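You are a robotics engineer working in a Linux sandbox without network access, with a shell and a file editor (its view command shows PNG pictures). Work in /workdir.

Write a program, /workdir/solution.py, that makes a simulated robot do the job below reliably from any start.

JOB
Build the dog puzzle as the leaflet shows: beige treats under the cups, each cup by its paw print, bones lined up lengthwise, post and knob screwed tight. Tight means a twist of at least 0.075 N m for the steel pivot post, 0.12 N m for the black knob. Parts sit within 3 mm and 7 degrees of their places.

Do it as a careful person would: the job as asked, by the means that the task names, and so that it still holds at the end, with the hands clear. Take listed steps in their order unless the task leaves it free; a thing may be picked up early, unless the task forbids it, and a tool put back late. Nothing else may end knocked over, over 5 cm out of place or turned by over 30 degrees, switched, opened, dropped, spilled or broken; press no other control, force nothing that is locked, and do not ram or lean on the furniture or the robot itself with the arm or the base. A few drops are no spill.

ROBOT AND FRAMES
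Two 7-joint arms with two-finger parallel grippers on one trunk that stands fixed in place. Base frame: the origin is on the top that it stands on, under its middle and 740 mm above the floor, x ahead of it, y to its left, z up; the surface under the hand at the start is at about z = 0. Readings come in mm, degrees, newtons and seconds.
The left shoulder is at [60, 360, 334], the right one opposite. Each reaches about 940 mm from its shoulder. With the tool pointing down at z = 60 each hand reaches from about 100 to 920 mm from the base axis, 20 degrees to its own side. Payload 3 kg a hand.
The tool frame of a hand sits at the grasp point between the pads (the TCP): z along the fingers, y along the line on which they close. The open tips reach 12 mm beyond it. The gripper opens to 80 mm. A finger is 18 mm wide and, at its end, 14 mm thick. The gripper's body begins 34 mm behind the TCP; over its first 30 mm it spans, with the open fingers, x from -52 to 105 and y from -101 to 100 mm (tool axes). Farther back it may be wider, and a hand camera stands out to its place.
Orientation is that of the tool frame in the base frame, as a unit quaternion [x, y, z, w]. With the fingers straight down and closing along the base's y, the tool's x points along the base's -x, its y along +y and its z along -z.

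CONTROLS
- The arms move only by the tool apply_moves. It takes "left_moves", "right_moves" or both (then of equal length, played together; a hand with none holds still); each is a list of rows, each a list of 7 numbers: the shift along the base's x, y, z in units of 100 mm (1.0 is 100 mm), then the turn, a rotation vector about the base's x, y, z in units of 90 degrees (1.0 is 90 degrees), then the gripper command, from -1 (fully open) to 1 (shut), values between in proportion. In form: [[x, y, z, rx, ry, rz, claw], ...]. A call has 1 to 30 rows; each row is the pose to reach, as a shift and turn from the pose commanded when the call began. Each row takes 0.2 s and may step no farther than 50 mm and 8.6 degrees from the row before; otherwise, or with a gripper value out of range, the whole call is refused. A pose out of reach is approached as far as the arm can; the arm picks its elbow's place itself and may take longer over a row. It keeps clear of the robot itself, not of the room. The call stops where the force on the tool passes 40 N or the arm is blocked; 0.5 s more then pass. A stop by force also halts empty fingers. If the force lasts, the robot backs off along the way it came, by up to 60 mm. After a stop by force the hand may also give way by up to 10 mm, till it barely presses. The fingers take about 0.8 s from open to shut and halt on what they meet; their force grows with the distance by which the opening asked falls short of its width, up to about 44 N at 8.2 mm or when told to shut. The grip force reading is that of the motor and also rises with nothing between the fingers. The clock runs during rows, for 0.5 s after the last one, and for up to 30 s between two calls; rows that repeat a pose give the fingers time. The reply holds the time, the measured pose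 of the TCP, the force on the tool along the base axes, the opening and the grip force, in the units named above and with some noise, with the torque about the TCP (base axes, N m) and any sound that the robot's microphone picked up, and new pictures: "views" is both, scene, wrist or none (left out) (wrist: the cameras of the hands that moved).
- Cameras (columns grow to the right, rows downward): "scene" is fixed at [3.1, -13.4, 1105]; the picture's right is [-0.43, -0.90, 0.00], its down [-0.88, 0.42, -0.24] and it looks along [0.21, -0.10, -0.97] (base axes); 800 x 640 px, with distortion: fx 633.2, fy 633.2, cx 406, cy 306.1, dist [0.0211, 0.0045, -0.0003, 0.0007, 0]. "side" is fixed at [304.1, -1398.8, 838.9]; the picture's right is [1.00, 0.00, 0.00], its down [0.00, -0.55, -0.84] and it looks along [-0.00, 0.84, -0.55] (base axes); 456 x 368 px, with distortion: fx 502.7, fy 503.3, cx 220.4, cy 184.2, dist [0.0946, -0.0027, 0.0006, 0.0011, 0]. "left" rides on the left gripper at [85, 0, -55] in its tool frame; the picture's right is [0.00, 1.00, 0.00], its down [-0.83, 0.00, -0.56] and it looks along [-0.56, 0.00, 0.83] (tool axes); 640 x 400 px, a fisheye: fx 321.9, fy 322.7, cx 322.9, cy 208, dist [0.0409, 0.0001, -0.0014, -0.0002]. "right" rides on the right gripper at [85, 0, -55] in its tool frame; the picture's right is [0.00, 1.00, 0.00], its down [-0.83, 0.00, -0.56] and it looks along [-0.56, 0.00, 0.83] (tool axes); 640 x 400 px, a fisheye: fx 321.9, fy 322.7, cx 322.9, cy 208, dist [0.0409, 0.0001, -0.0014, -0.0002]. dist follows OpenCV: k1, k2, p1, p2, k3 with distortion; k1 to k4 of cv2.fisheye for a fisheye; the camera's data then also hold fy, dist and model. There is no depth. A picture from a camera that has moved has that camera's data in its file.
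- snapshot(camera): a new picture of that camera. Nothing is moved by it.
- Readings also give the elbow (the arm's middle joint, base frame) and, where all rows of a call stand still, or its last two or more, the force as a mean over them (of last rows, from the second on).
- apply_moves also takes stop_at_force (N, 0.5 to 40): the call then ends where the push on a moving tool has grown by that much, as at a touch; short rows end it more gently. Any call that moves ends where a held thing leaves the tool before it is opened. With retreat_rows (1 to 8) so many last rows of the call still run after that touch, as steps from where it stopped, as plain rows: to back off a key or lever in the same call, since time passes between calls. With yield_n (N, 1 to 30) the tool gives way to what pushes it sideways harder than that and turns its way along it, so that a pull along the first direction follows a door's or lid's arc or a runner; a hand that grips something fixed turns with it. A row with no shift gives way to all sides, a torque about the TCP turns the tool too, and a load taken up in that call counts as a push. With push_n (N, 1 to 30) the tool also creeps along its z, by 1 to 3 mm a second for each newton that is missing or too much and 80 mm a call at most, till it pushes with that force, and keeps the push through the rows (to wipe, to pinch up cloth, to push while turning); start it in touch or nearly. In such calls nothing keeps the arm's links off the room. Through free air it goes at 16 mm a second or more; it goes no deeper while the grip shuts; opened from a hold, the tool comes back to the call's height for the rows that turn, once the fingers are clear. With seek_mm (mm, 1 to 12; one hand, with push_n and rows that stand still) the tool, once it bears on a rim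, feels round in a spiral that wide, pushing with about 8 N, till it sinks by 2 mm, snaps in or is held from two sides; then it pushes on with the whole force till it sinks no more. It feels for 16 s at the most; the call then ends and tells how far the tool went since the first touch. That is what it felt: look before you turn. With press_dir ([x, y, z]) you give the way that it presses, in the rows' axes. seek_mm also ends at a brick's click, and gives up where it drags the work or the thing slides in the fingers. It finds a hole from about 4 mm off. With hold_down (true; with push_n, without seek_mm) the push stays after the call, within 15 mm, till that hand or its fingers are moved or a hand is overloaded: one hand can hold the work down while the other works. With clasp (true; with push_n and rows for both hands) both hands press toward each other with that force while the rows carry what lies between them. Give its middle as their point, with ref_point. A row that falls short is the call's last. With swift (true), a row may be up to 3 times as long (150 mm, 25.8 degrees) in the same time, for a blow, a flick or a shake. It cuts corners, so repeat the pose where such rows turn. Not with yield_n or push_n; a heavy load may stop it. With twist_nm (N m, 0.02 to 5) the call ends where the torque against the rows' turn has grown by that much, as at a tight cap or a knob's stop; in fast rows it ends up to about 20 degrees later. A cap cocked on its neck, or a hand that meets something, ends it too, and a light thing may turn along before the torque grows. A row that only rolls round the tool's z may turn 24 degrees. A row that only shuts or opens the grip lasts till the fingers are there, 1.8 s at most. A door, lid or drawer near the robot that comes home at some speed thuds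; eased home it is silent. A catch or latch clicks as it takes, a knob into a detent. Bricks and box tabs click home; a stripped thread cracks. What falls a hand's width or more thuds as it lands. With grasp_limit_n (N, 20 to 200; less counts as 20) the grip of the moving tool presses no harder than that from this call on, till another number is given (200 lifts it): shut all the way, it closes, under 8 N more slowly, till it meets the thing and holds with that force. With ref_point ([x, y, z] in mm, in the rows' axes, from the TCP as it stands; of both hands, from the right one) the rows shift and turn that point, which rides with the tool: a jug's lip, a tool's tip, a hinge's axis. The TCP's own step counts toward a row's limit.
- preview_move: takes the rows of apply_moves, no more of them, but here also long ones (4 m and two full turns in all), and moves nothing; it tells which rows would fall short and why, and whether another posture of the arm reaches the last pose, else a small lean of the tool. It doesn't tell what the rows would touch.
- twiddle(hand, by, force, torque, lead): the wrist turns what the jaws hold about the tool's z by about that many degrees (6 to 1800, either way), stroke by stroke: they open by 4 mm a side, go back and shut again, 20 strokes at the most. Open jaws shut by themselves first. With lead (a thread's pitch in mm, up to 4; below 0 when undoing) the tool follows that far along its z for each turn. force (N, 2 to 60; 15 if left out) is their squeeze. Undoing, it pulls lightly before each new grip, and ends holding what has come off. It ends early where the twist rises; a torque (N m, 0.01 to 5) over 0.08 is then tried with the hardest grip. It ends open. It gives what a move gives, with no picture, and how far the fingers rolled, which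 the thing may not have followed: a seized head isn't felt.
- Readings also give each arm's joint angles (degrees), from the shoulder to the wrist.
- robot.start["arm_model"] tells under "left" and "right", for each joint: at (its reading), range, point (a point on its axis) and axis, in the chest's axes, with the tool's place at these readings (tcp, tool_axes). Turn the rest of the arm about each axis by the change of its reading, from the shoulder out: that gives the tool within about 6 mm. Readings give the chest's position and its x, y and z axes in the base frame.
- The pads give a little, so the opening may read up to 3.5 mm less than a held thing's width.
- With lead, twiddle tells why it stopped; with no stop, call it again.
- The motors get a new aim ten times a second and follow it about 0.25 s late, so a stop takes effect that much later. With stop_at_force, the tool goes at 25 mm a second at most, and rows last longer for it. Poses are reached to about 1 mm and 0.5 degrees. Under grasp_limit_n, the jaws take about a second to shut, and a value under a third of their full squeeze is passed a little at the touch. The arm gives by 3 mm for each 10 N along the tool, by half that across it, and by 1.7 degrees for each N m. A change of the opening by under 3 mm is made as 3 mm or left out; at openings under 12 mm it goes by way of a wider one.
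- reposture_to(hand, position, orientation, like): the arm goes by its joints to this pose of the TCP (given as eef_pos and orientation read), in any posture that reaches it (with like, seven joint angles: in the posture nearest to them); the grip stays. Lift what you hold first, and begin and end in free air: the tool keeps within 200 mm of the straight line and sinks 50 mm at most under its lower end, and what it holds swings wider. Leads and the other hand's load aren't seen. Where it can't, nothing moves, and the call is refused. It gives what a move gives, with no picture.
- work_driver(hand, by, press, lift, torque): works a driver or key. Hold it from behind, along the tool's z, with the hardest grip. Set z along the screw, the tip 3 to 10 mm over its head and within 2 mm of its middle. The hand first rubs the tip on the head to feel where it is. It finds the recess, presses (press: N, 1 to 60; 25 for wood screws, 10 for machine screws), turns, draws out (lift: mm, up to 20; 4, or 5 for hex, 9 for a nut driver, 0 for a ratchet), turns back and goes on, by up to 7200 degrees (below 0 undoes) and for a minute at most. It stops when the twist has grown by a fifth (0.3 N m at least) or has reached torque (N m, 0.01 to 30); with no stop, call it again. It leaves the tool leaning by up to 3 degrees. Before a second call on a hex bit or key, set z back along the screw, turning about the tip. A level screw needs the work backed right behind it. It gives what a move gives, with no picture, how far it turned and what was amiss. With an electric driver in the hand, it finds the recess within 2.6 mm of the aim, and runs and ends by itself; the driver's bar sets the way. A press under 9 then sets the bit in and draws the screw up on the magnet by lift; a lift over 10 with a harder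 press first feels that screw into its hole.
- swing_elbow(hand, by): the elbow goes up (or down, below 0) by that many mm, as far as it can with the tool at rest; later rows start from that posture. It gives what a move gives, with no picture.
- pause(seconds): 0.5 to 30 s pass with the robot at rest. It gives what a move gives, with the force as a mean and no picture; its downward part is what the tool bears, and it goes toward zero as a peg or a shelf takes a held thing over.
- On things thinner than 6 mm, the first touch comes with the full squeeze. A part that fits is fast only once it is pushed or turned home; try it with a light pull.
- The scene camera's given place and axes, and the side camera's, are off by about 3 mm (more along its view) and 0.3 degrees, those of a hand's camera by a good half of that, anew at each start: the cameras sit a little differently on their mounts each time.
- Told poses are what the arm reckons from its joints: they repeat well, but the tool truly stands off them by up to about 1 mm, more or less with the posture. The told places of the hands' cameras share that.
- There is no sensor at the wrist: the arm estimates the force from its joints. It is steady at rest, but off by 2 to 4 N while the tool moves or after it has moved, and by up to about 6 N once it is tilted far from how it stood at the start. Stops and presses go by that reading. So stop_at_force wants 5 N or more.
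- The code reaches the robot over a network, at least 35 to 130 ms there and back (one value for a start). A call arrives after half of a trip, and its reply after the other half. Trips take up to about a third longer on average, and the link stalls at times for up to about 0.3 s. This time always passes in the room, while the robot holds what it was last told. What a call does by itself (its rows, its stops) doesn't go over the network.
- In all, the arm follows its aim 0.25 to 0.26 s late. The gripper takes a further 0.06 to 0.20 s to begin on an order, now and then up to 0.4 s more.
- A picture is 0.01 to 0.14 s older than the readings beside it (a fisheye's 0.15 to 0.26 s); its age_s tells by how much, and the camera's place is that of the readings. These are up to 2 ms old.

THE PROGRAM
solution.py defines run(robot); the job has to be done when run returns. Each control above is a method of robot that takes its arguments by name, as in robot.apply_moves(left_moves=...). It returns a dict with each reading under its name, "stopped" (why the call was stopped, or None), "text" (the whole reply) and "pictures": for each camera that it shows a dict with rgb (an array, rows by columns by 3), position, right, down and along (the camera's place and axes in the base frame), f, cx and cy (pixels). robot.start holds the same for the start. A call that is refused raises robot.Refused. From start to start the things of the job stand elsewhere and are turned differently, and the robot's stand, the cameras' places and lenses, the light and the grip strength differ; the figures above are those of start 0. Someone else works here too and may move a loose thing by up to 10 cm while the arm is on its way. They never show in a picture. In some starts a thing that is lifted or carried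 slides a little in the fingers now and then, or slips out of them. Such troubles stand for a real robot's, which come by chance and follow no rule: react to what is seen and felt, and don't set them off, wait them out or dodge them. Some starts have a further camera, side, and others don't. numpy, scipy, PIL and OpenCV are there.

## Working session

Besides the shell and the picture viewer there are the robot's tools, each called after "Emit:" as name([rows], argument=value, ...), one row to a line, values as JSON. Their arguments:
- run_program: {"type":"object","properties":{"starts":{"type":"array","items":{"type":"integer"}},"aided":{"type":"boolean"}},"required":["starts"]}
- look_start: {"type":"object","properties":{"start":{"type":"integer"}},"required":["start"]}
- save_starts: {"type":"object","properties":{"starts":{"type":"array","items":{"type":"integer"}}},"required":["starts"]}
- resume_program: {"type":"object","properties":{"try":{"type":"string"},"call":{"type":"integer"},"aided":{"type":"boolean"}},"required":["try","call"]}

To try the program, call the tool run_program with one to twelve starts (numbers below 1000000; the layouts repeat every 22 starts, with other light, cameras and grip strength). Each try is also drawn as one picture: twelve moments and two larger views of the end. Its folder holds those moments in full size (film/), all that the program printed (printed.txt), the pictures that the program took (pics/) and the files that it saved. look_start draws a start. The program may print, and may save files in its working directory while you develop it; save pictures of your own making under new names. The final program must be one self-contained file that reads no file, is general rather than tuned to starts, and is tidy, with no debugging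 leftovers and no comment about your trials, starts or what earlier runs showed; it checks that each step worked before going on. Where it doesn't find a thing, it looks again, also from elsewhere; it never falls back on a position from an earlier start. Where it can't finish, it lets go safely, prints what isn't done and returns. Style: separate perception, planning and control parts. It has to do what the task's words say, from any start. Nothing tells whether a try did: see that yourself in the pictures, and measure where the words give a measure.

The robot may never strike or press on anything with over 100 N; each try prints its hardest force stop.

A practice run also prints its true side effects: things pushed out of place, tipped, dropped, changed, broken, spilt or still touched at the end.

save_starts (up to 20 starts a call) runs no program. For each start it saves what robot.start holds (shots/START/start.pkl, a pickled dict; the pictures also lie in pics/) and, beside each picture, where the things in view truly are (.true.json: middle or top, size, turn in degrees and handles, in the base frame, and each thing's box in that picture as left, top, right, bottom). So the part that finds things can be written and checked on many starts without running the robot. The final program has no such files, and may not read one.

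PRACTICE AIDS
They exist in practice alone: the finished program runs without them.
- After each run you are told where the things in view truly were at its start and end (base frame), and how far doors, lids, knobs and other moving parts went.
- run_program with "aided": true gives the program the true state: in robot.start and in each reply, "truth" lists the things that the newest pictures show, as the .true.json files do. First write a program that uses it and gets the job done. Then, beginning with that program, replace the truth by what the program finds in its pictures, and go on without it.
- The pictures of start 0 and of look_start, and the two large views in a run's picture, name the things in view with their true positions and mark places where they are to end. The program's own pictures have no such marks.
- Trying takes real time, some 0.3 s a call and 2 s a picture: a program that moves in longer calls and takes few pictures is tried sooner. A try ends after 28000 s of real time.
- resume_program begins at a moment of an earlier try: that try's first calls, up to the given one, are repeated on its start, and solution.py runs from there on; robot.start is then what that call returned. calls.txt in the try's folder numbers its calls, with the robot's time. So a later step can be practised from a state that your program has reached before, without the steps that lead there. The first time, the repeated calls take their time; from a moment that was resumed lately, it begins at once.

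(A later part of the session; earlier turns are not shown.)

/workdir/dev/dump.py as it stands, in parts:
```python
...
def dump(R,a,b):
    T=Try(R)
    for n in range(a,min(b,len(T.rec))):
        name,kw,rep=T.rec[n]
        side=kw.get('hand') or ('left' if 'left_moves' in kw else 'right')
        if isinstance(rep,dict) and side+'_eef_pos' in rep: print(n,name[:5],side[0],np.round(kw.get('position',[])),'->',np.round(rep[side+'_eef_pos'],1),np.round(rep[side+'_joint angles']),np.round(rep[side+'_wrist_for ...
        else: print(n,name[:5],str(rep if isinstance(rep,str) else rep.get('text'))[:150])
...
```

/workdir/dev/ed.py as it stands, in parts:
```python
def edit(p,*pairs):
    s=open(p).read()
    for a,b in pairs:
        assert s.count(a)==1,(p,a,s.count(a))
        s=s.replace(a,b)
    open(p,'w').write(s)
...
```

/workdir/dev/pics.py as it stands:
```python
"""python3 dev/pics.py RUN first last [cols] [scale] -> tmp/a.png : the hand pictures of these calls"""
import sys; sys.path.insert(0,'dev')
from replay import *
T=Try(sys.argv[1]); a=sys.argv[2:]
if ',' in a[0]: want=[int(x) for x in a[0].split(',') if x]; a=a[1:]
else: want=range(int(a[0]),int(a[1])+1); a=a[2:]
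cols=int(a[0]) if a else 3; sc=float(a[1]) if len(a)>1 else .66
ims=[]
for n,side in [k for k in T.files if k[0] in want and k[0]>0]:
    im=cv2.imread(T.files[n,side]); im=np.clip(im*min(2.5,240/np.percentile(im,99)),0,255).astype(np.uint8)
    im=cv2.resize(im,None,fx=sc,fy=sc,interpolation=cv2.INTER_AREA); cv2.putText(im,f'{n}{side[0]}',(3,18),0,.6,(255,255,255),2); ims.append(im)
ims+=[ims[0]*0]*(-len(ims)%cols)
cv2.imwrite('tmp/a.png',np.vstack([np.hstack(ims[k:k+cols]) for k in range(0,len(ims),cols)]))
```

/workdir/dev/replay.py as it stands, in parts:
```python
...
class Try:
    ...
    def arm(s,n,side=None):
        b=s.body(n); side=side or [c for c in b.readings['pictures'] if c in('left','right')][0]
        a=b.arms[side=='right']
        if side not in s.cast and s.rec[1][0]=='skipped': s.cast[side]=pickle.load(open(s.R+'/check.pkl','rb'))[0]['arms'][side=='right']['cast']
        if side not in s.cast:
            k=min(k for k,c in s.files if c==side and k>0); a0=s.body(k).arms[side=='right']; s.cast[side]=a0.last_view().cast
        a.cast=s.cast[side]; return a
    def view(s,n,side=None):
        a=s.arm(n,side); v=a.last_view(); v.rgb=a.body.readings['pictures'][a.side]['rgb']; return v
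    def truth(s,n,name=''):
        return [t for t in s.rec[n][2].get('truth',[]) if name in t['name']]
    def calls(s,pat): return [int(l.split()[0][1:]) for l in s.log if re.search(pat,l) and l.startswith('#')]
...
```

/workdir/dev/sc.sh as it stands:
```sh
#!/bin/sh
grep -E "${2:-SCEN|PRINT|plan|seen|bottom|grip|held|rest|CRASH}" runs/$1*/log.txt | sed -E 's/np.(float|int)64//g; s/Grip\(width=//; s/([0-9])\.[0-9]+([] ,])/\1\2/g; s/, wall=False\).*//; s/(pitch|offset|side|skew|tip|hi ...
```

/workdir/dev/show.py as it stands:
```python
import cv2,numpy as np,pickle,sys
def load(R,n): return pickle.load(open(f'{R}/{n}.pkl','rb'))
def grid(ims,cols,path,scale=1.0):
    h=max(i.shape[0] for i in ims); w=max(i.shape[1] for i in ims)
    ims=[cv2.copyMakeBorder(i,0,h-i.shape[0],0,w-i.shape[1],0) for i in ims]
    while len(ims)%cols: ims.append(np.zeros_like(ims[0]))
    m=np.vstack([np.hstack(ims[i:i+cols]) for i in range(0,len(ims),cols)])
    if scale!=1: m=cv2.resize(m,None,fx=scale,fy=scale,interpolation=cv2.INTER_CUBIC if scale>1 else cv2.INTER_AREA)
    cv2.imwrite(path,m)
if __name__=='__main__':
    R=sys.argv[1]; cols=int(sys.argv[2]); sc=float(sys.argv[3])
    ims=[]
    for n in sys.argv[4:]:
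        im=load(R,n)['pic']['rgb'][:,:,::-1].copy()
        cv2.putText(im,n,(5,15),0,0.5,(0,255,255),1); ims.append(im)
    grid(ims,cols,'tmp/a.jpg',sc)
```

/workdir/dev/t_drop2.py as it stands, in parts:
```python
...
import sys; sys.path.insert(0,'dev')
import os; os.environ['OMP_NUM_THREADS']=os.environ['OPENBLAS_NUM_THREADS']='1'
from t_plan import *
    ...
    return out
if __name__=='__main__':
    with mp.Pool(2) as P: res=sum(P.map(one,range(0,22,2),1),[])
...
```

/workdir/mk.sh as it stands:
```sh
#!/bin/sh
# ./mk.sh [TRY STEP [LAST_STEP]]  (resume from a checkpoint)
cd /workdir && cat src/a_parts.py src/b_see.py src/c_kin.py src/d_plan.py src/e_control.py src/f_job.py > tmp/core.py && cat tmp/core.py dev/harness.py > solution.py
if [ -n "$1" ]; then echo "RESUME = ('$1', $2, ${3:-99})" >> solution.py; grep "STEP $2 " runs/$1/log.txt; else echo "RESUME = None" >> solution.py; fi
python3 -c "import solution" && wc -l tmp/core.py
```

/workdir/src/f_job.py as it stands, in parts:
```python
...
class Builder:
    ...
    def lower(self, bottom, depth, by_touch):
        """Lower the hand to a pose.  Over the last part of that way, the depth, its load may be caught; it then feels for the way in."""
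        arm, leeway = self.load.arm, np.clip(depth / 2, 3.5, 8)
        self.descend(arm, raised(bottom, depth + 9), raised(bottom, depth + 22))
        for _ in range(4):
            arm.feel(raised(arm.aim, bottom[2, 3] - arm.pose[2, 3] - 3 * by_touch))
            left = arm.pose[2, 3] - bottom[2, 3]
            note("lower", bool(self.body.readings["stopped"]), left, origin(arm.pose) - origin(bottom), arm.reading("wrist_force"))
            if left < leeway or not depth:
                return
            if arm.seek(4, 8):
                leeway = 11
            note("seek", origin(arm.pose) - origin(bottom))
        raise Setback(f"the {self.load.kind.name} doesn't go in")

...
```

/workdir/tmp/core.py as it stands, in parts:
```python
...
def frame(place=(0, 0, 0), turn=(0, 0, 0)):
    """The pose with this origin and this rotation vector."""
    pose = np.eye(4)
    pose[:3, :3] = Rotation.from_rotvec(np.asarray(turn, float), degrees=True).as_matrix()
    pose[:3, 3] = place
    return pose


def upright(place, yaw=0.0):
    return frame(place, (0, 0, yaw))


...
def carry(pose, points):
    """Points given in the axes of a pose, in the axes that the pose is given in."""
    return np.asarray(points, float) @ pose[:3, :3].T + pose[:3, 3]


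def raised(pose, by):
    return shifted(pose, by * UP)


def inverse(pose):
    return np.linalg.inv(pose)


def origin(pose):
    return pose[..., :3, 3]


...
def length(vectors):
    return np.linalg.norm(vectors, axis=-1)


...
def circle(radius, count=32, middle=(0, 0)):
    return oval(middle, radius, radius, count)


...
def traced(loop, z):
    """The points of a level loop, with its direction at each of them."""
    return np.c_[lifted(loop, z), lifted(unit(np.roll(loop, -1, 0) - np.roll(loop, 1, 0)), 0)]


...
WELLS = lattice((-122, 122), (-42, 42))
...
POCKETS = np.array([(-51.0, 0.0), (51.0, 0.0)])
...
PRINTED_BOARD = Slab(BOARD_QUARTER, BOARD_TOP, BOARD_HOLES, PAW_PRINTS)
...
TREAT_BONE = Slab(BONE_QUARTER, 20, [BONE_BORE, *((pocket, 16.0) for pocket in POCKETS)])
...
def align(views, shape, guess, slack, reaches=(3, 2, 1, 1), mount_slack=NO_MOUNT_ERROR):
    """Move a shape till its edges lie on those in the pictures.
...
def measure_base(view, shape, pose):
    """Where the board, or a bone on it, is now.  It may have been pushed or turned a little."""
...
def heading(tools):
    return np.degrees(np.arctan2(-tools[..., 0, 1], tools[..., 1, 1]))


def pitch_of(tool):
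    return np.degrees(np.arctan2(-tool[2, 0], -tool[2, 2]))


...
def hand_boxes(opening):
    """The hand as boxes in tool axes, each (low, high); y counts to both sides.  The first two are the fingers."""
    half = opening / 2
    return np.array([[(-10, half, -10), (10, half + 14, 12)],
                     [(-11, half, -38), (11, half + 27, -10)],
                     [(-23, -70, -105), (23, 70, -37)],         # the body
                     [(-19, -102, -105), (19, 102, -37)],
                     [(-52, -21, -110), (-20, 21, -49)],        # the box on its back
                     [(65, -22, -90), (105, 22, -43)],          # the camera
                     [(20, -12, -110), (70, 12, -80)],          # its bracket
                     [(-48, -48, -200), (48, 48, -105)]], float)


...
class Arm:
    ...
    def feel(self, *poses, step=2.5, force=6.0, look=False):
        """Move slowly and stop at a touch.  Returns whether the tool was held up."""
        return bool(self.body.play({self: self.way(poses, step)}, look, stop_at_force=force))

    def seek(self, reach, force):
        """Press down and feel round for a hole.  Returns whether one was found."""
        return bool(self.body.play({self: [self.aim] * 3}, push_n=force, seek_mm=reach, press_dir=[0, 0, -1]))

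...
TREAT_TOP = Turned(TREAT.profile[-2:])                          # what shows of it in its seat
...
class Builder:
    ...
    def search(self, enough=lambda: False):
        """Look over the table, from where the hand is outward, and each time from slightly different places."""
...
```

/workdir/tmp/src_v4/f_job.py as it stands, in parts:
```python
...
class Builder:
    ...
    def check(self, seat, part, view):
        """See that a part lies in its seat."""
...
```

View /workdir/runs/085_start1072/film.png

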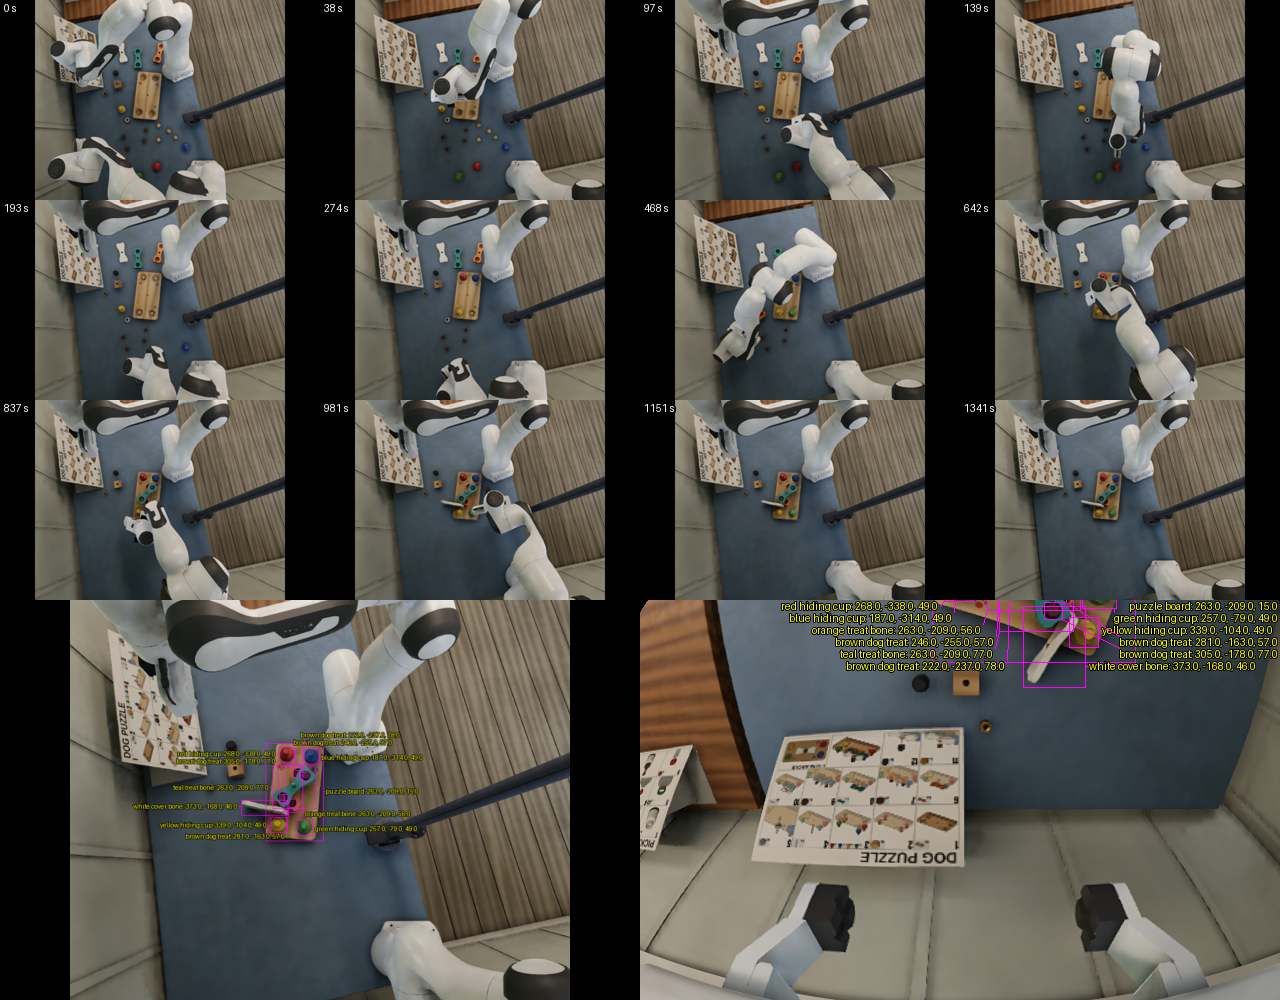

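```bash
cd /workdir; N=9 python3 dev/sum.py 083 | sed -E 's/np.(float|int)64//g; s/([0-9]\.[0-9])[0-9]+/\1/g' | grep -v "plan " | cut -c1-125
```

```text
== 083_start1072
 8 post     |#157 t307 held [0.8 -0.3 -28.0] [-0.1 2.3 -0.0] 0.7 0.8 10.8
 8 post     |#160 t312 lower True 3.2 [1.6 -0.9 3.2] [3.5 1.0 0.1]
 11 brown tr|#244 t531 rest brown treat [2.9 0.1 3.3] 0.0 0.6 1.0
 14 brown tr|#296 t625 rest brown treat [-0.5 2.8 4.2] 0.0 0.6 1.0
 18 knob    |#371 t922 twiddle True 711.0 [263.0, -209.2, 132.9]
== 083_start1073
 5 blue cup |#106 t216 bottom [238.2 143.4 0.1] 0.0 0.9 [-0.1 -0.3 44.8]
 5 blue cup |#106 t216 PRINT the blue cup isn't between the fingers
 10 orange b|#203 t461    stopped: stopped in row 3 (right hand): the held thing left the tool; the commanded pose is now the
 10 orange b|#203 t461 SLIP apply_moves right [196.4 -494.1 50.2] from [196.5 -493.9 20.4] w 0.0
 10 orange b|#203 t461 PRINT the part slipped out of the fingers
 18 knob    |#353 t732 held [4.2 0.7 -1.0] [-0.1 -1.7 -0.0] 0.8 0.7 32.9
== 083_start1074
 0 beige tre|#34 t82 rest beige treat [3.3 1.1 2.4] 0.0 0.7 1.0
 9 spacer   |#174 t420 seen [481.9 26.8 0.0] 0.8 78.2 False
 10 orange b|#200 t466 held [0.3 0.2 -3.6] [-0.1 0.3 0.0] 0.9 0.6 33.7
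== 083_start1075
 3 beige tre|#79 t162 held [0.4 0.2 -2.5] [-0.3 0.3 -0.0] 0.8 0.8 23.1
 5 blue cup |#112 t220 held [-0.7 0.0 -3.0] [-0.1 0.2 -0.0] 0.8 0.8 20.7
 12 brown tr|#248 t542 held [-1.2 -0.3 -3.3] [0.0 -0.6 0.0] 0.8 0.8 23.1
 13 teal bon|#256 t554 search [281.6 -240.1] True
 15 brown tr|#306 t645 rest brown treat [-0.9 3.0 3.6] 0.0 0.6 1.0
 17 collar  |#334 t697 held [1.1 -0.2 -2.4] [0.0 0.1 0.0] 0.8 0.7 22.8
== 083_start1076
 6 yellow cu|#126 t248 lower True 5.3 [1.1 0.6 5.3] [-0.5 1.6 1.0]
 6 yellow cu|#127 t250    stopped: stopped in row 3 (left hand): it sank and bears again, or is held from two sides; the comm
 6 yellow cu|#127 t250 seek [1.4 0.2 -0.5]
== 083_start1077
 2 beige tre|#60 t128 steer [-10.9 29.7 1.2 -63.0 -21.2 30.3 22.9] [6.5 0.5 -8.2 -0.4 5.9 1.5 -3.1]
 2 beige tre|#62 t133 steered [-7.8 0.1 9.7 0.6 -6.9 -1.6 3.8]
 4 red cup  |#90 t184 bottom [361.9 224.9 -0.7] 0.1 0.9 [5.9 -0.0 46.4]
 4 red cup  |#90 t184 PRINT the red cup isn't between the fingers
 5 blue cup |#123 t244 lower True 4.0 [0.6 -0.4 4.0] [1.2 1.3 -1.6]
 5 blue cup |#124 t261 seek [2.5 -3.6 -1.6]
 13 teal bon|#277 t612    stopped: stopped in row 4 (right hand): the held thing left the tool; the commanded pose is now the
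 13 teal bon|#277 t612 SLIP apply_moves right [275.5 -510.0 97.9] from [276.0 -510.2 53.7] w 0.0
...
 16 white bo|#342 t735 seek [-0.1 -0.5 1.9]
 18 knob    |#388 t983 twiddle True 710.0 [303.8, -211.8, 133.6]
== 083_start1078
 14 brown tr|#289 t609 rest brown treat [-1.1 -0.3 1.2] 0.0 0.3 1.0
 16 white bo|#317 t657 SLIP reposture_to right [414.7 -429.6 153.1] from [415.2 -480.7 142.7] w 0.0
 16 white bo|#317 t657 PRINT the right arm was stopped: stopped (right hand): the held thing left the tool; the commanded pos
 16 white bo|#322 t667 seen [404.6 -448.9 0.0] 0.2 2.4 False
 16 white bo|#324 t671 PRINT the right hand was held up on its way down
 16 white bo|#329 t681 seen [408.1 -449.8 0.0] 0.3 3.2 False
 16 white bo|#331 t685 bottom [408.1 -449.6 0.5] 0.1 0.6 [-6.5 0.2 15.9]
 16 white bo|#331 t685 PRINT the white bone isn't between the fingers
...
 16 white bo|#354 t735 PRINT the white bone isn't between the fingers
 16 white bo|#357 t739 PRINT Not done: white bone, collar, knob
== 083_start1079
 6 yellow cu|#132 t261 lower True 3.7 [0.1 -0.3 3.7] [-0.8 1.4 -2.2]
 6 yellow cu|#133 t267    stopped: stopped in row 3 (left hand): it sank and bears again, or is held from two sides; the comm
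 6 yellow cu|#133 t267 seek [-1.0 1.9 -1.5]
 17 collar  |#343 t708 lower True 14.8 [0.3 0.2 14.9] [-0.6 2.3 -0.2]
 17 collar  |#344 t711    stopped: stopped in row 3 (left hand): it sank and bears again, or is held from two sides; the comm
 17 collar  |#344 t711 seek [0.1 0.5 0.7]
== 083_start1080
 18 knob    |#349 t888 twiddle True 710.0 [278.9, -246.5, 133.9]
== 083_start1081
 15 brown tr|#283 t607 held [1.4 0.9 1.4] [6.0 -1.0 -0.1] 0.6 0.7 22.8
 15 brown tr|#289 t616 rest brown treat [0.2 0.9 1.2] 0.0 0.2 1.0
 15 brown tr|#291 t619 rest brown treat [0.3 -2.3 1.1] 0.0 0.3 1.0
 18 knob    |#350 t900 twiddle True 710.0 [300.0, -183.5, 132.6]
== 083_start1082
 2 beige tre|#70 t181 rake [147.3 476.2 0.0] 0.6 [186.0 476.1 75.9] [173.8 512.6 55.9] 20.0
 3 beige tre|#113 t263 rake [188.2 377.3 0.0] 0.6 [201.7 379.0 72.5] [241.3 378.3 51.0] 0.0
 3 beige tre|#138 t314 rake [234.3 378.2 0.0] 0.6 [246.5 380.1 72.7] [264.1 398.8 51.2] 0.0
 4 red cup  |#175 t386 bottom [320.7 569.3 -0.0] 0.0 0.9 [-6.6 0.6 45.7]
 4 red cup  |#175 t386 PRINT the red cup isn't between the fingers
...
 12 brown tr|#325 t726 steer [2.7 -24.5 -1.8 22.6 8.8 49.2 162.0] [20.5 3.1 -27.3 -0.3 14.7 1.3 -9.0]
 12 brown tr|#335 t743 rest brown treat [-0.6 -0.9 1.2] 0.0 0.3 1.0
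== 083_start1083
 8 post     |#165 t406 twiddle True 428.0 [260.3, -182.7, 97.3]
 12 brown tr|#239 t535 rest brown treat [1.0 2.9 2.5] 0.0 0.7 1.0
 13 teal bon|#250 t553 steer [21.6 -41.5 -37.2 40.2 26.1 37.7 185.1] [-2.4 0.0 2.8 -0.0 -1.1 0.1 0.8]
 13 teal bon|#251 t553    pv: left hand would fall short: row 6 (row 6: joint 2, 7 at its end (1 is at the shoulder); short b
 13 teal bon|#253 t554 steer [22.5 -37.2 -38.6 39.4 25.1 34.0 184.9] [-3.6 0.1 4.2 -0.0 -1.7 0.1 1.2]
 13 teal bon|#254 t554    pv: left hand would fall short: row 6 (row 6: joint 2, 7 at its end (1 is at the shoulder); short b
 13 teal bon|#259 t566 held [-0.5 -0.4 -4.4] [0.2 -0.7 -0.2] 0.9 0.5 33.5
```

```bash
cd /workdir; cat > tmp/k3.py <<'E'
import numpy as np
# start: board(x,y,yaw), cups, beige, bones yaw(orange, teal), brown low, brown high
D={1072:((263,-209,73),[(268,-338),(188,-314),(338,-104),(258,-79)],[(187,-314),(259,-80),(268,-338),(339,-104)],(74,73),[(251,-258),(278,-161)],[(249,-257),(278,-160)]),
1074:((277,81,-78),[(211,191),(294,208),(261,-47),(344,-30)],[(261,-47),(344,-30),(294,209),(214,192)],(-79,-78),[(268,128),(287,31)],[(287,30),(267,130)]),
1075:((286,-190,-95),[(254,-65),(337,-73),(234,-308),(317,-316)],[(235,-308),(338,-71),(255,-66),(319,-315)],(-95,86),[(290,-140),(283,-240)],[(289,-140),(282,-240)]),
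1076:((323,-21,-92),[(285,103),(370,99),(276,-143),(360,-145)],[(371,98),(276,-140),(286,102),(360,-145)],(-92,-92),[(326,29),(323,-71)],[(321,-72),(325,30)]),
1080:((279,-247,91),[(322,-369),(238,-370),(319,-124),(235,-125)],[(238,-369),(320,-124),(322,-369),(237,-125)],(-89,-89),[(277,-196),(279,-297)],[(280,-298),(278,-196)]),
1081:((300,-184,-86),[(249,-65),(333,-59),(267,-309),(351,-303)],[(247,-66),(332,-59)],(-86,94),[(296,-133),(304,-232)],[(296,-132),(302,-237)]),
1082:((257,181,89),[(298,59),(214,60),(301,303),(216,304)],[(217,303),(301,303),(214,59),(298,59)],(89,-91),[(258,130),(259,233)],[(255,130),(258,232)]),
1083:((261,-184,-84),[(205,-69),(289,-58),(232,-310),(317,-300)],[(205,-67),(316,-301),(289,-58),(233,-311)],(96,97),[(254,-134),(266,-233)],[(255,-134),(265,-236)])}
C=lambda p:np.array(p)@[1,1j]
for s,(b,cups,beige,ys,lo,hi) in D.items():
    c=C(cups); m=c.mean(); W=np.array([122+42j,122-42j,-122+42j,-122-42j]); r=np.exp(1j*np.radians(b[2]))
    w=W[[np.argmin(abs(W*r+m-x)) for x in c]]; r=np.sum((c-m)*w.conj()); r/=abs(r)
    f=lambda pts,P:np.round([abs(P*r+m-x).min() for x in C(pts)],1)
    print(s,'cups',f(cups,W),'beige',f(beige,W),'brown',f(lo+hi,np.array([51,-51])))
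E
python3 tmp/k3.py; cat dev/off.py; grep -h "rest b" runs/08[23]*/log.txt | python3 -c "
import sys,re,numpy as np
v=np.array([[float(x) for x in re.findall(r'-?\d+\.\d+',l)][:3]+['beige' in l] for l in sys.stdin]); r=np.hypot(v[:,0],v[:,1])
for k in (1,0): print('beige' if k else 'brown',(v[:,3]==k).sum(),np.percentile(r[v[:,3]==k],[50,90,97,100]).round(1))"
```

```text
1072 cups [0.4 0.5 0.2 0.9] beige [0.9 1.3 0.4 0.8] brown [2.7 1.2 0.9 0.4]
1074 cups [0.5 0.7 0.7 0.5] beige [0.7 0.5 0.6 2.7] brown [2.6 1.  1.1 0.4]
1075 cups [0.5 0.8 0.8 0.5] beige [1.6 1.5 1.3 1.9] brown [0.4 2.2 0.8 1.5]
1076 cups [1.1 0.6 1.2 0. ] beige [1.8 1.8 0.5 0. ] brown [1.4 2.6 0.5 0.6]
1080 cups [0.5 0.5 0.5 0.5] beige [0.5 1.1 0.5 2.1] brown [0.9 1.  0.9 0.1]
1081 cups [0.4 0.3 0.3 0.4] beige [2.2 1. ] brown [0.3 2.9 1.2 2.8]
1082 cups [0.1 0.1 0.5 0.5] beige [1.  0.5 0.9 0.1] brown [1.4 1.3 1.8 0.5]
1083 cups [1.2 0.5 1.  0.9] beige [0.9 0.5 0.5 0.8] brown [1.  2.  0.4 1.9]
"""True offsets of treats and cups from their seats, in the seat's and in the tool's axes."""
import sys; sys.path.insert(0,'dev')
from replay import *
rows=[]
for R in sys.argv[1:]:
  for d in sorted(glob.glob(f'/workdir/runs/{R}*')):
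    T=Try(os.path.basename(d)); step=None
    for l in T.log:
        m=re.search(r'STEP (\d+) (.*)',l)
        if m: step,name=int(m[1]),m[2]
        m=re.search(r'#(\d+) t\d+ lower (\w+)',l)
        if m: low=int(m[1]); touched=m[2]
        m=re.search(r'#(\d+) t\d+ rest (.*?) \[([^\]]*)\]',l)
        if m and ('treat' in name or 'cup' in name):
            n=int(m[1]); side=[c for c in T.rec[n][2]['pictures']][0]
            base=T.truth(n,'board' if step<8 else 'orange' if step<13 else 'teal')
            if not base: continue
            B=upright(base[0]['centre'],base[0]['yaw']); spot_=WELLS[step%4] if step<8 else None
            rep=T.rec[low][2]; tool=frame(rep[side+'_eef_pos'],Rotation.from_quat(rep[side+'_orientation']).as_rotvec(degrees=True))
            c=[t for t in T.truth(n,name.split()[0]) if length(np.array(t['centre'][:2])-origin(tool)[:2])<15]
            if not c: continue
            c=max(c,key=lambda t:t['centre'][2]); loc=carry(inverse(B),c['centre'])[:2]
            S=WELLS if step<8 else POCKETS; s=S[length(S-loc).argmin()]; off=loc-s
            w=B[:3,:3]@np.r_[off,0]; tl=(upright((0,0,0),-heading(tool))[:3,:3]@w)[:2]
            tcp=(upright((0,0,0),-heading(tool))[:3,:3]@(np.array(c['centre'])-origin(tool)))[:2]
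            rows.append((os.path.basename(d),step,name.split()[0] if 'treat' in name else 'cup',side,pitch_of(tool),*(off*np.where(s<0,-1,1)),*tl,*tcp,n))
pickle.dump(rows,open('tmp/off.pkl','wb'))
for k in('beige','cup','brown'):
    X=np.array([r[4:11] for r in rows if r[2]==k])
    print(k,len(X),'seat',X[:,1:3].mean(0),X[:,1:3].std(0),'tool',X[:,3:5].mean(0),X[:,3:5].std(0),'from tcp',X[:,5:7].mean(0),X[:,5:7].std(0),'dist',np.percentile(length(X[:,1:3]),[50,90,97,100]))
    for lo,hi in((-60,-12),(-12,-3),(-3,3),(3,60)):
        Y=X[(X[:,0]>lo)&(X[:,0]<=hi)]
        if len(Y): print('   pitch',lo,hi,len(Y),'tool',Y[:,3:5].mean(0),Y[:,3:5].std(0))
for r in sorted(rows,key=lambda r:-length(np.array(r[5:7])))[:10]: print(r[:4],np.array(r[4:]))
beige 96 [1.4 2.1 2.7 3.5]
brown 121 [1.2 2.6 3.  3.4]
```

```bash
cd /workdir; sed -n '/STEP 0/,/STEP 1 /p' runs/083_start1074/log.txt | cut -c1-150; sed -n '/STEP 15/,/STEP 16/p' runs/083_start1081/log.txt | cut -c1-150; python3 dev/pics.py 083_start1074 29 34 3 0.66
```

```text
#18 t42 STEP 0 beige treat
#18 t42 plan beige treat [349.3 300.0 0.0] right 1.16 180.00 Grip(width=25, pitch=0, offset=0.0, side=0.0, skew=0.0, tip=0.0, higher=0.0, wall=False) 
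#20 t60 seen [351.7 301.6 0.0] 0.65 2.89 False
#22 t64 bottom [352.4 301.6 1.2] 0.91 1.00 [0.5 0.1 15.3]
#23 t66 grip 23.10 9.90
#28 t73 held [-0.7 -0.9 -0.6] [0.1 0.2 -0.0] 0.90 0.76 23.10
#28 t73 base board [0.6 0.4 0.1] 0.01 0.99 0.89
#31 t78 lower False -0.03 [0.2 -0.1 -0.0] [0.9 1.5 0.4]
#34 t82 base board [-0.1 0.0 0.1] -0.01 0.98 0.89
#34 t82 rest beige treat [3.3 1.1 2.4] 0.00 0.78 1.00
#34 t82 STEP 1 beige treat
#274 t589 STEP 15 brown treat
#274 t589 plan brown treat [554.5 4.1 0.0] left 0.71 -105.00 Grip(width=25, pitch=0, offset=0.0, side=0.0, skew=0.0, tip=0.0, higher=0.0, wall=False) 
#276 t594 seen [554.8 4.3 0.0] 0.61 0.35 False
#278 t598 bottom [555.0 4.6 1.0] 0.87 1.00 [0.5 -0.3 14.5]
#279 t600 grip 22.80 11.50
#283 t607 held [1.4 0.9 1.4] [6.0 -1.0 -0.1] 0.61 0.70 22.80
#283 t607 base teal bone [0.3 0.1 -0.9] 0.10 0.91 0.67
#286 t612 lower False 0.01 [-0.5 0.1 0.0] [-0.5 0.9 2.4]
#289 t616 base teal bone [0.5 -0.2 -0.9] 0.02 0.93 0.61
#289 t616 rest brown treat [0.2 0.9 1.2] 0.00 0.29 1.00
#291 t619 base teal bone [0.5 0.7 -0.6] -0.00 0.92 0.87
#291 t619 rest brown treat [0.3 -2.3 1.1] 0.00 0.33 1.00
#291 t619 STEP 16 white bone
```

View /workdir/tmp/a.png

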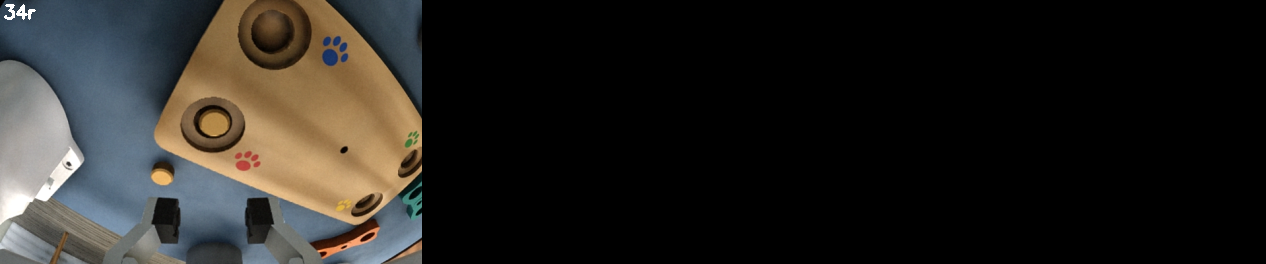

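```bash
cd /workdir; for R in "05[49]" "06[67]" 072 "08[023]"; do echo -n "$R: "; grep -h "rest b" runs/${R}_*/log.txt | python3 -c "
import sys,re,numpy as np
v=np.array([[float(x) for x in re.findall(r'-?\d+\.\d+',l)][:3]+['beige' in l] for l in sys.stdin]); r=np.hypot(v[:,0],v[:,1])
print(*[('beige' if k else 'brown',int((v[:,3]==k).sum()),np.percentile(r[v[:,3]==k],[50,90,97,100]).round(1).tolist()) for k in (1,0)])"; done; python3 dev/off.py 081 2>&1 | grep -v pitch | cut -c1-200 | head -9;  python3 dev/off.py 051 046 2>&1 | grep -v pitch | cut -c1-200 | head -9
```

```text
05[49]: ('beige', 96, [1.2, 2.1, 2.7, 3.0]) ('brown', 116, [1.3, 2.7, 3.0, 3.5])
06[67]: ('beige', 96, [1.3, 2.2, 2.5, 2.7]) ('brown', 121, [1.3, 2.4, 2.8, 3.0])
072: ('beige', 48, [1.2, 1.9, 2.1, 2.3]) ('brown', 62, [1.5, 2.7, 3.1, 3.8])
08[023]: ('beige', 108, [1.4, 2.1, 2.6, 3.5]) ('brown', 136, [1.2, 2.6, 3.0, 3.4])
beige 40 seat [0.13 0.09] [0.68 0.86] tool [-0.18  0.1 ] [0.76 0.79] from tcp [-0.3   0.02] [0.67 0.4 ] dist [1.04 1.69 1.86 2.22]
cup 40 seat [0.16 0.21] [0.67 0.94] tool [-0.18 -0.15] [0.92 0.71] from tcp [-0.03  0.1 ] [0.78 0.39] dist [1.06 1.79 2.09 2.65]
brown 40 seat [-0.12  0.03] [0.81 0.79] tool [-0.12 -0.06] [0.86 0.73] from tcp [-0.08  0.18] [0.76 0.62] dist [0.98 1.8  2.18 2.64]
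('081_start401', 7, 'cup', 'left') [  0.62  -0.68   2.56  -2.55   0.73  -0.7    0.4  149.  ]
('081_start405', 12, 'brown', 'right') [-23.99   2.13   1.56   2.46  -0.96   0.86   0.34 296.  ]
('081_start402', 3, 'beige', 'left') [ 0.05  2.02 -0.91  2.07  0.8   0.4  -0.21 82.  ]
('081_start407', 14, 'brown', 'left') [  0.21  -2.01   0.86   2.17   0.23   0.94   0.78 291.  ]
('081_start409', 11, 'brown', 'right') [ -7.98   2.03   0.78   0.87   1.99   0.63   2.52 219.  ]
('081_start401', 6, 'cup', 'left') [  0.02  -0.51  -2.08  -2.09  -0.48  -0.54  -0.34 134.  ]
beige 95 seat [0.08 0.06] [0.69 0.93] tool [0.01 0.03] [0.94 0.69] from tcp [0.22 0.04] [1.52 0.5 ] dist [1.   1.75 2.06 2.32]
cup 96 seat [0.25 0.09] [0.62 0.85] tool [-0.18  0.02] [0.74 0.77] from tcp [-0.05  0.07] [0.69 0.51] dist [0.93 1.6  1.88 2.16]
brown 92 seat [-0.26  0.04] [0.77 0.77] tool [-0.29 -0.04] [0.82 0.7 ] from tcp [ 0.15 -0.03] [0.94 0.52] dist [0.99 1.67 2.23 2.7 ]
('046_start316', 15, 'brown', 'left') [  0.64  -1.05   2.49  -1.64  -2.15  -1.05  -1.86 296.  ]
('046_start321', 14, 'brown', 'right') [ -7.62   1.19  -2.27   2.45  -0.75   1.85  -0.17 270.  ]
('046_start323', 1, 'beige', 'right') [ 0.47 -0.47  2.27 -2.2  -0.74 -0.92 -0.61 50.  ]
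('046_start318', 12, 'brown', 'right') [  1.     2.     1.     1.23   1.87   2.     0.34 239.  ]
('046_start314', 15, 'brown', 'left') [  0.23  -2.17  -0.53  -2.14  -0.61  -1.9   -0.04 329.  ]
('051_start336', 3, 'beige', 'left') [ 1.4   2.02 -0.91  2.2   0.23  2.59  0.21 82.  ]
```

```bash
cd /workdir; ls start0/pics shots | head -30; python3 - <<'E'
import json,glob
f=sorted(glob.glob('shots/*/pics/*scene*.true.json')+glob.glob('shots/*/*scene*.true.json'))[0]
d=json.load(open(f)); d=d if isinstance(d,list) else d.get('things',d)
for t in d:
    if any(k in t['name'] for k in('bone','board')): print(t)
print([t for t in d if 'brown' in t['name']][0])
E
cat > tmp/k4.py <<'E'
import sys; sys.path.insert(0,'dev')
from replay import *
out=[]
for d in sorted(glob.glob('runs/083*'))[:8]:
    T=Try(os.path.basename(d)); ck=pickle.load(open(d+'/check.pkl','rb'))
    for step,name in((11,'orange'),(14,'teal')):
        c=[c for c in ck if c['step']==step][0]; n=[n for n in T.calls('base '+name) if n>c['call']][0]
        pose=[p[1]['pose'] for p in c['world']['fitted']][-1]; v=T.view(n)
        pose=measure_base(v,TREAT_BONE,pose).pose; row=[]
        for P in (*POCKETS,(0,0)):
            r=16 if P[0] else 6.5
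            class Ring:
                def edges(s,eye): return traced(circle(r,48),0)
            f=align([v],Ring(),pose@frame((*P,20)),(2,2,0,0,0,0),(2,1,1))
            row+=[*carry(inverse(pose),origin(f.pose))[:2],f.support]
        out.append(row)
out=np.array(out); print(np.median(out,0),out.std(0))
E
python3 tmp/k4.py
```

```text
shots:
0
1
10
11
12
13
14
15
16
17
18
19
2
20
200
201
202
203
204
205
206
207
208
209
21
210
211
212
213
{'name': 'puzzle board', 'centre': [318.0, -225.0, 15.0], 'size': [324.0, 164.0, 30.0], 'yaw': -89.0, 'tilt': 0, 'foot_top_z': [0.0, 30.0], 'box': [338, 172, 536, 325]}
{'name': 'orange treat bone', 'centre': [112.0, -528.0, 11.0], 'size': [148.0, 52.0, 21.0], 'yaw': 80.0, 'tilt': 0, 'foot_top_z': [0.0, 21.0]}
{'name': 'teal treat bone', 'centre': [301.0, -509.0, 11.0], 'size': [148.0, 52.0, 21.0], 'yaw': -54.0, 'tilt': 0, 'foot_top_z': [0.0, 21.0], 'box': [548, 154, 609, 234]}
{'name': 'white cover bone', 'centre': [414.0, -480.0, 8.0], 'size': [148.0, 52.0, 15.0], 'yaw': -90.0, 'tilt': 0, 'foot_top_z': [0.0, 15.0], 'box': [495, 122, 577, 178]}
{'name': 'brown dog treat', 'centre': [240.0, -15.0, 8.0], 'size': [25.0, 25.0, 15.0], 'yaw': 23.0, 'tilt': 0, 'foot_top_z': [0.0, 15.0], 'box': [342, 328, 356, 343]}
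[-51.22  -0.02   1.    51.04   0.     1.     0.19   0.1    0.55] [0.08 0.08 0.02 0.16 0.23 0.32 0.23 0.26 0.07]
```

```bash
cd /workdir; cat > dev/off2.py <<'E'
"""Offsets of the treats from their seats, measured in the picture after release with the height fixed."""
import sys; sys.path.insert(0,'dev')
import os; os.environ['OMP_NUM_THREADS']=os.environ['OPENBLAS_NUM_THREADS']='1'
from replay import *
import multiprocessing as mp
cv2.setNumThreads(1)
def one(d):
    out=[]
    try: T=Try(os.path.basename(d)); ck={c['step']:c for c in pickle.load(open(d+'/check.pkl','rb'))}
    except Exception: return out
    done=set()
    for l in T.log:
        m=re.search(r'STEP (\d+) (.*)',l)
        if m: step,name=int(m[1]),m[2]
        m=re.search(r'#(\d+) t\d+ lower (\w+)',l)
        if m: low=int(m[1])
        m=re.search(r'#(\d+) t\d+ held \[([^\]]*)\] \[([^\]]*)\]',l)
        if m: held=np.array((m[2]+' '+m[3]).split(),float)
        m=re.search(r'#(\d+) t\d+ rest (.*?) \[([^\]]*)\]',l)
        if m and 'treat' in name and step not in done and step+1 in ck:
            done.add(step); n=int(m[1]); v=T.view(n); side=T.arm(n).side; w=ck[step+1]['world']
            fitted=[p[1]['pose'] for p in w['fitted']]
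            if step<8: B=measure_base(v,PRINTED_BOARD,w['board'][1]['pose']).pose; S=WELLS; z=15
            else: B=measure_base(v,TREAT_BONE,fitted[10 if step<13 else 13]).pose; S=POCKETS; z=4.5
            rep=T.rec[low][2]; tool=frame(rep[side+'_eef_pos'],Rotation.from_quat(rep[side+'_orientation']).as_rotvec(degrees=True))
            s=S[length(S-carry(inverse(B),origin(tool))[:2]).argmin()]; P=B@frame((*s,z))
            class Top:
                def edges(s,eye): return TREAT_TOP.edges(eye)
            f=max((align([v],TREAT_TOP,P@frame((*g,0)),(1.5,1.5,0,0,0,0),(1.5,1,1)) for g in np.vstack([(0,0),circle(2,6)])),key=lambda f:f.support)
            off=origin(f.pose)-origin(P); R=upright((0,0,0),-heading(tool))[:3,:3]; tr=(np.nan,)*2
            c=[t for t in T.truth(n,name.split()[0]) if length(np.array(t['centre'][:2])-origin(tool)[:2])<15]
            base=T.truth(n,'board' if step<8 else 'orange' if step<13 else 'teal')
            if c and base:
                Bt=upright(base[0]['centre'],base[0]['yaw']); loc=carry(inverse(Bt),max(c,key=lambda t:t['centre'][2])['centre'])[:2]
                tr=(R@Bt[:3,:3]@np.r_[loc-S[length(S-loc).argmin()],0])[:2]
            out.append((os.path.basename(d),step,side,n,np.r_[(R@off)[:2],f.support,pitch_of(tool),tr,(R@(origin(f.pose)-origin(tool)))[:2],held]))
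    return out
if __name__=='__main__':
    with mp.Pool(2) as P: rows=sum(P.map(one,[d for R in sys.argv[1:] for d in sorted(glob.glob(f'/workdir/runs/{R}*'))],1),[])
    pickle.dump(rows,open('tmp/off2.pkl','wb'))
    for k in(0,1):
        X=np.array([r[4] for r in rows if (r[1]>7)==k]); r=length(X[:,:2])
        print('brown' if k else 'beige',len(X),'tool axes',X[:,:2].mean(0),X[:,:2].std(0),'support',np.percentile(X[:,2],[5,50]),'dist',np.percentile(r,[50,90,97,99,100]),'vs truth',np.nanmean(X[:,:2]-X[:,4:6],0),np.nanstd(X[:,:2]-X[:,4:6],0))
    for r in sorted(rows,key=lambda r:-length(r[4][:2]))[:12]: print(r[:4],r[4].round(1))
E
time python3 dev/off2.py 081 082 083 072 067 2>&1 | cut -c1-220
```

```text
beige 232 tool axes [-0.41 -0.01] [0.53 0.51] support [0.5  0.76] dist [0.66 1.38 1.61 1.91 2.66] vs truth [-0.34 -0.16] [0.63 0.54]
brown 232 tool axes [-0.11 -0.08] [0.83 0.56] support [0.46 0.68] dist [0.68 1.57 2.35 2.77 3.48] vs truth [0.15 0.06] [0.66 0.48]
('083_start1081', 15, 'left', 289) [ 3.2 -1.4  0.8  6.3  nan  nan  3.2  0.6  1.4  0.9  1.4  6.  -1.  -0.1]
('067_start1046', 12, 'left', 454) [  3.1  -0.7   0.2  -7.9   nan   nan -33.4  36.3   0.4  -0.1  -0.3  -0.    0.1   0. ]
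('067_start1046', 14, 'left', 490) [  2.8   0.4   0.4 -37.3   nan   nan -20.9 -41.5   0.6   0.1  -3.3  -0.    0.4  -0. ]
('067_start1046', 15, 'left', 505) [  1.8  -2.    0.3 -15.7   nan   nan -26.5  32.5   0.1  -0.2  -0.6   0.    0.   -0. ]
('083_start1074', 0, 'right', 34) [-2.3  1.4  0.8 -0.4  nan  nan -2.1  2.  -0.7 -0.9 -0.6  0.1  0.2 -0. ]
('067_start1043', 11, 'right', 258) [  1.9   1.6   0.7 -15.6   nan   nan   1.3   1.6  -0.5  -0.6  -0.4   0.1  -0.7   0. ]
('072_start1054', 14, 'left', 292) [-2.1 -1.2  0.5 -0.3  nan  nan -1.3 -0.4  0.8  0.7 -0.4 -0.2 -0.4 -0. ]
('081_start404', 14, 'left', 275) [-1.8  1.5  0.6  0.1 -1.4  1.3 -1.5  1.6  0.3 -0.4 -0.1  0.2  0.1 -0. ]
('067_start1043', 12, 'right', 278) [ -2.2  -0.8   0.5 -27.2   nan   nan  -2.1  -0.8  -1.6   0.7  -1.   -0.1   3.1   0. ]
('082_start1071', 11, 'right', 243) [ 2.3  0.3  0.7  0.2  nan  nan  1.   0.1  0.4  0.3  0.  -0.  -0.  -0. ]
('067_start1046', 11, 'left', 439) [ -1.3  -1.8   0.3 -32.    nan   nan -25.8 -43.7  -0.6   0.1  -1.5  -0.   -1.   -0. ]
('083_start1078', 14, 'right', 289) [  1.6  -1.5   0.6 -16.    nan   nan   1.   -1.9   0.2   0.1   0.8  -0.1   0.3   0. ]
real	0m29.367s
user	0m55.043s
sys	0m1.061s
```

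```bash
cd /workdir; ./mk.sh 083_start1074 11 15; cat >> solution.py <<'E'
_ls = leaflet_steps
def leaflet_steps(cups):
    seats = _ls(cups)
    for k, f in ((11, 54.6), (12, 54.6), (14, 47.4), (15, 47.4)): seats[k].spot = seats[k].spot * f / 51
    return seats
E
```

```text
#209 t482 STEP 11 brown treat
2295 tmp/core.py
```

Emit:
resume_program(try="083_start1074", call=209, aided=true)

```text
start 1074: the program ran to its end; ended at 643 s after 86 calls; force stops 0; side effects: none; picture: runs/086_start1074/film.png
truly, at the start (base frame, mm): puzzle board middle [277.0, 81.0, 15.0], turned -78.0 degrees; beige dog treat middle [121.0, 185.0, 8.0], turned 136.0 degrees; red hiding cup middle [379.0, 491.0, 26.0], turned -176.0 degrees; beige dog treat middle [200.0, 409.0, 8.0], turned 171.0 degrees; blue hiding cup middle [252.0, 494.0, 26.0], turned -157.0 degrees; beige dog treat middle [290.0, 333.0, 8.0], turned -123.0 degrees; yellow hiding cup middle [513.0, 252.0, 26.0], turned -83.0 degrees; beige dog treat middle [352.0, 302.0, 8.0], turned -102.0 degrees; green hiding cup middle [547.0, 463.0, 26.0], turned 83.0 degrees; orange treat bone middle [178.0, -170.0, 11.0], turned -25.0 degrees; brown dog treat middle [401.0, 291.0, 8.0], turned 164.0 degrees; brown dog treat middle [242.0, 362.0, 8.0], turned -78.0 degrees; teal treat bone middle [344.0, -198.0, 11.0], turned -87.0 degrees; brown dog treat middle [406.0, 420.0, 8.0], turned -30.0 degrees; brown dog treat middle [311.0, 385.0, 8.0], turned -96.0 degrees; white cover bone middle [424.0, -190.0, 8.0], turned -94.0 degrees
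truly, at the end (base frame, mm): puzzle board middle [277.0, 81.0, 15.0], turned -78.0 degrees; beige dog treat middle [261.0, -47.0, 22.0], turned 163.0 degrees; red hiding cup middle [211.0, 191.0, 49.0], turned 166.0 degrees; beige dog treat middle [344.0, -29.0, 22.0], turned -154.0 degrees; blue hiding cup middle [294.0, 209.0, 49.0], turned -176.0 degrees; beige dog treat middle [294.0, 209.0, 22.0], turned -111.0 degrees; yellow hiding cup middle [261.0, -47.0, 49.0], turned -177.0 degrees; beige dog treat middle [214.0, 192.0, 22.0], turned -59.0 degrees; green hiding cup middle [344.0, -30.0, 49.0], turned -40.0 degrees; orange treat bone middle [277.0, 80.0, 56.0], turned -78.0 degrees; brown dog treat middle [266.0, 133.0, 57.0], turned 130.0 degrees; brown dog treat middle [286.0, 34.0, 78.0], turned -95.0 degrees; teal treat bone middle [277.0, 80.0, 77.0], turned -78.0 degrees; brown dog treat middle [268.0, 127.0, 78.0], turned -164.0 degrees; brown dog treat middle [287.0, 28.0, 57.0], turned -7.0 degrees; white cover bone middle [424.0, -190.0, 8.0], turned -94.0 degrees
```

```bash
cd /workdir; python3 - <<'E'
import sys; sys.path.insert(0,'dev')
from ed import *
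edit('src/f_job.py',
('''        for _ in range(4):
            arm.feel(raised(arm.aim, bottom''','''        for attempt in range(5):
            arm.feel(raised(arm.aim, bottom'''),
('''            if arm.seek(4, 8):''','''            if attempt and arm.seek(4, 8):'''))
E
./mk.sh
```

```text
2295 tmp/core.py
```

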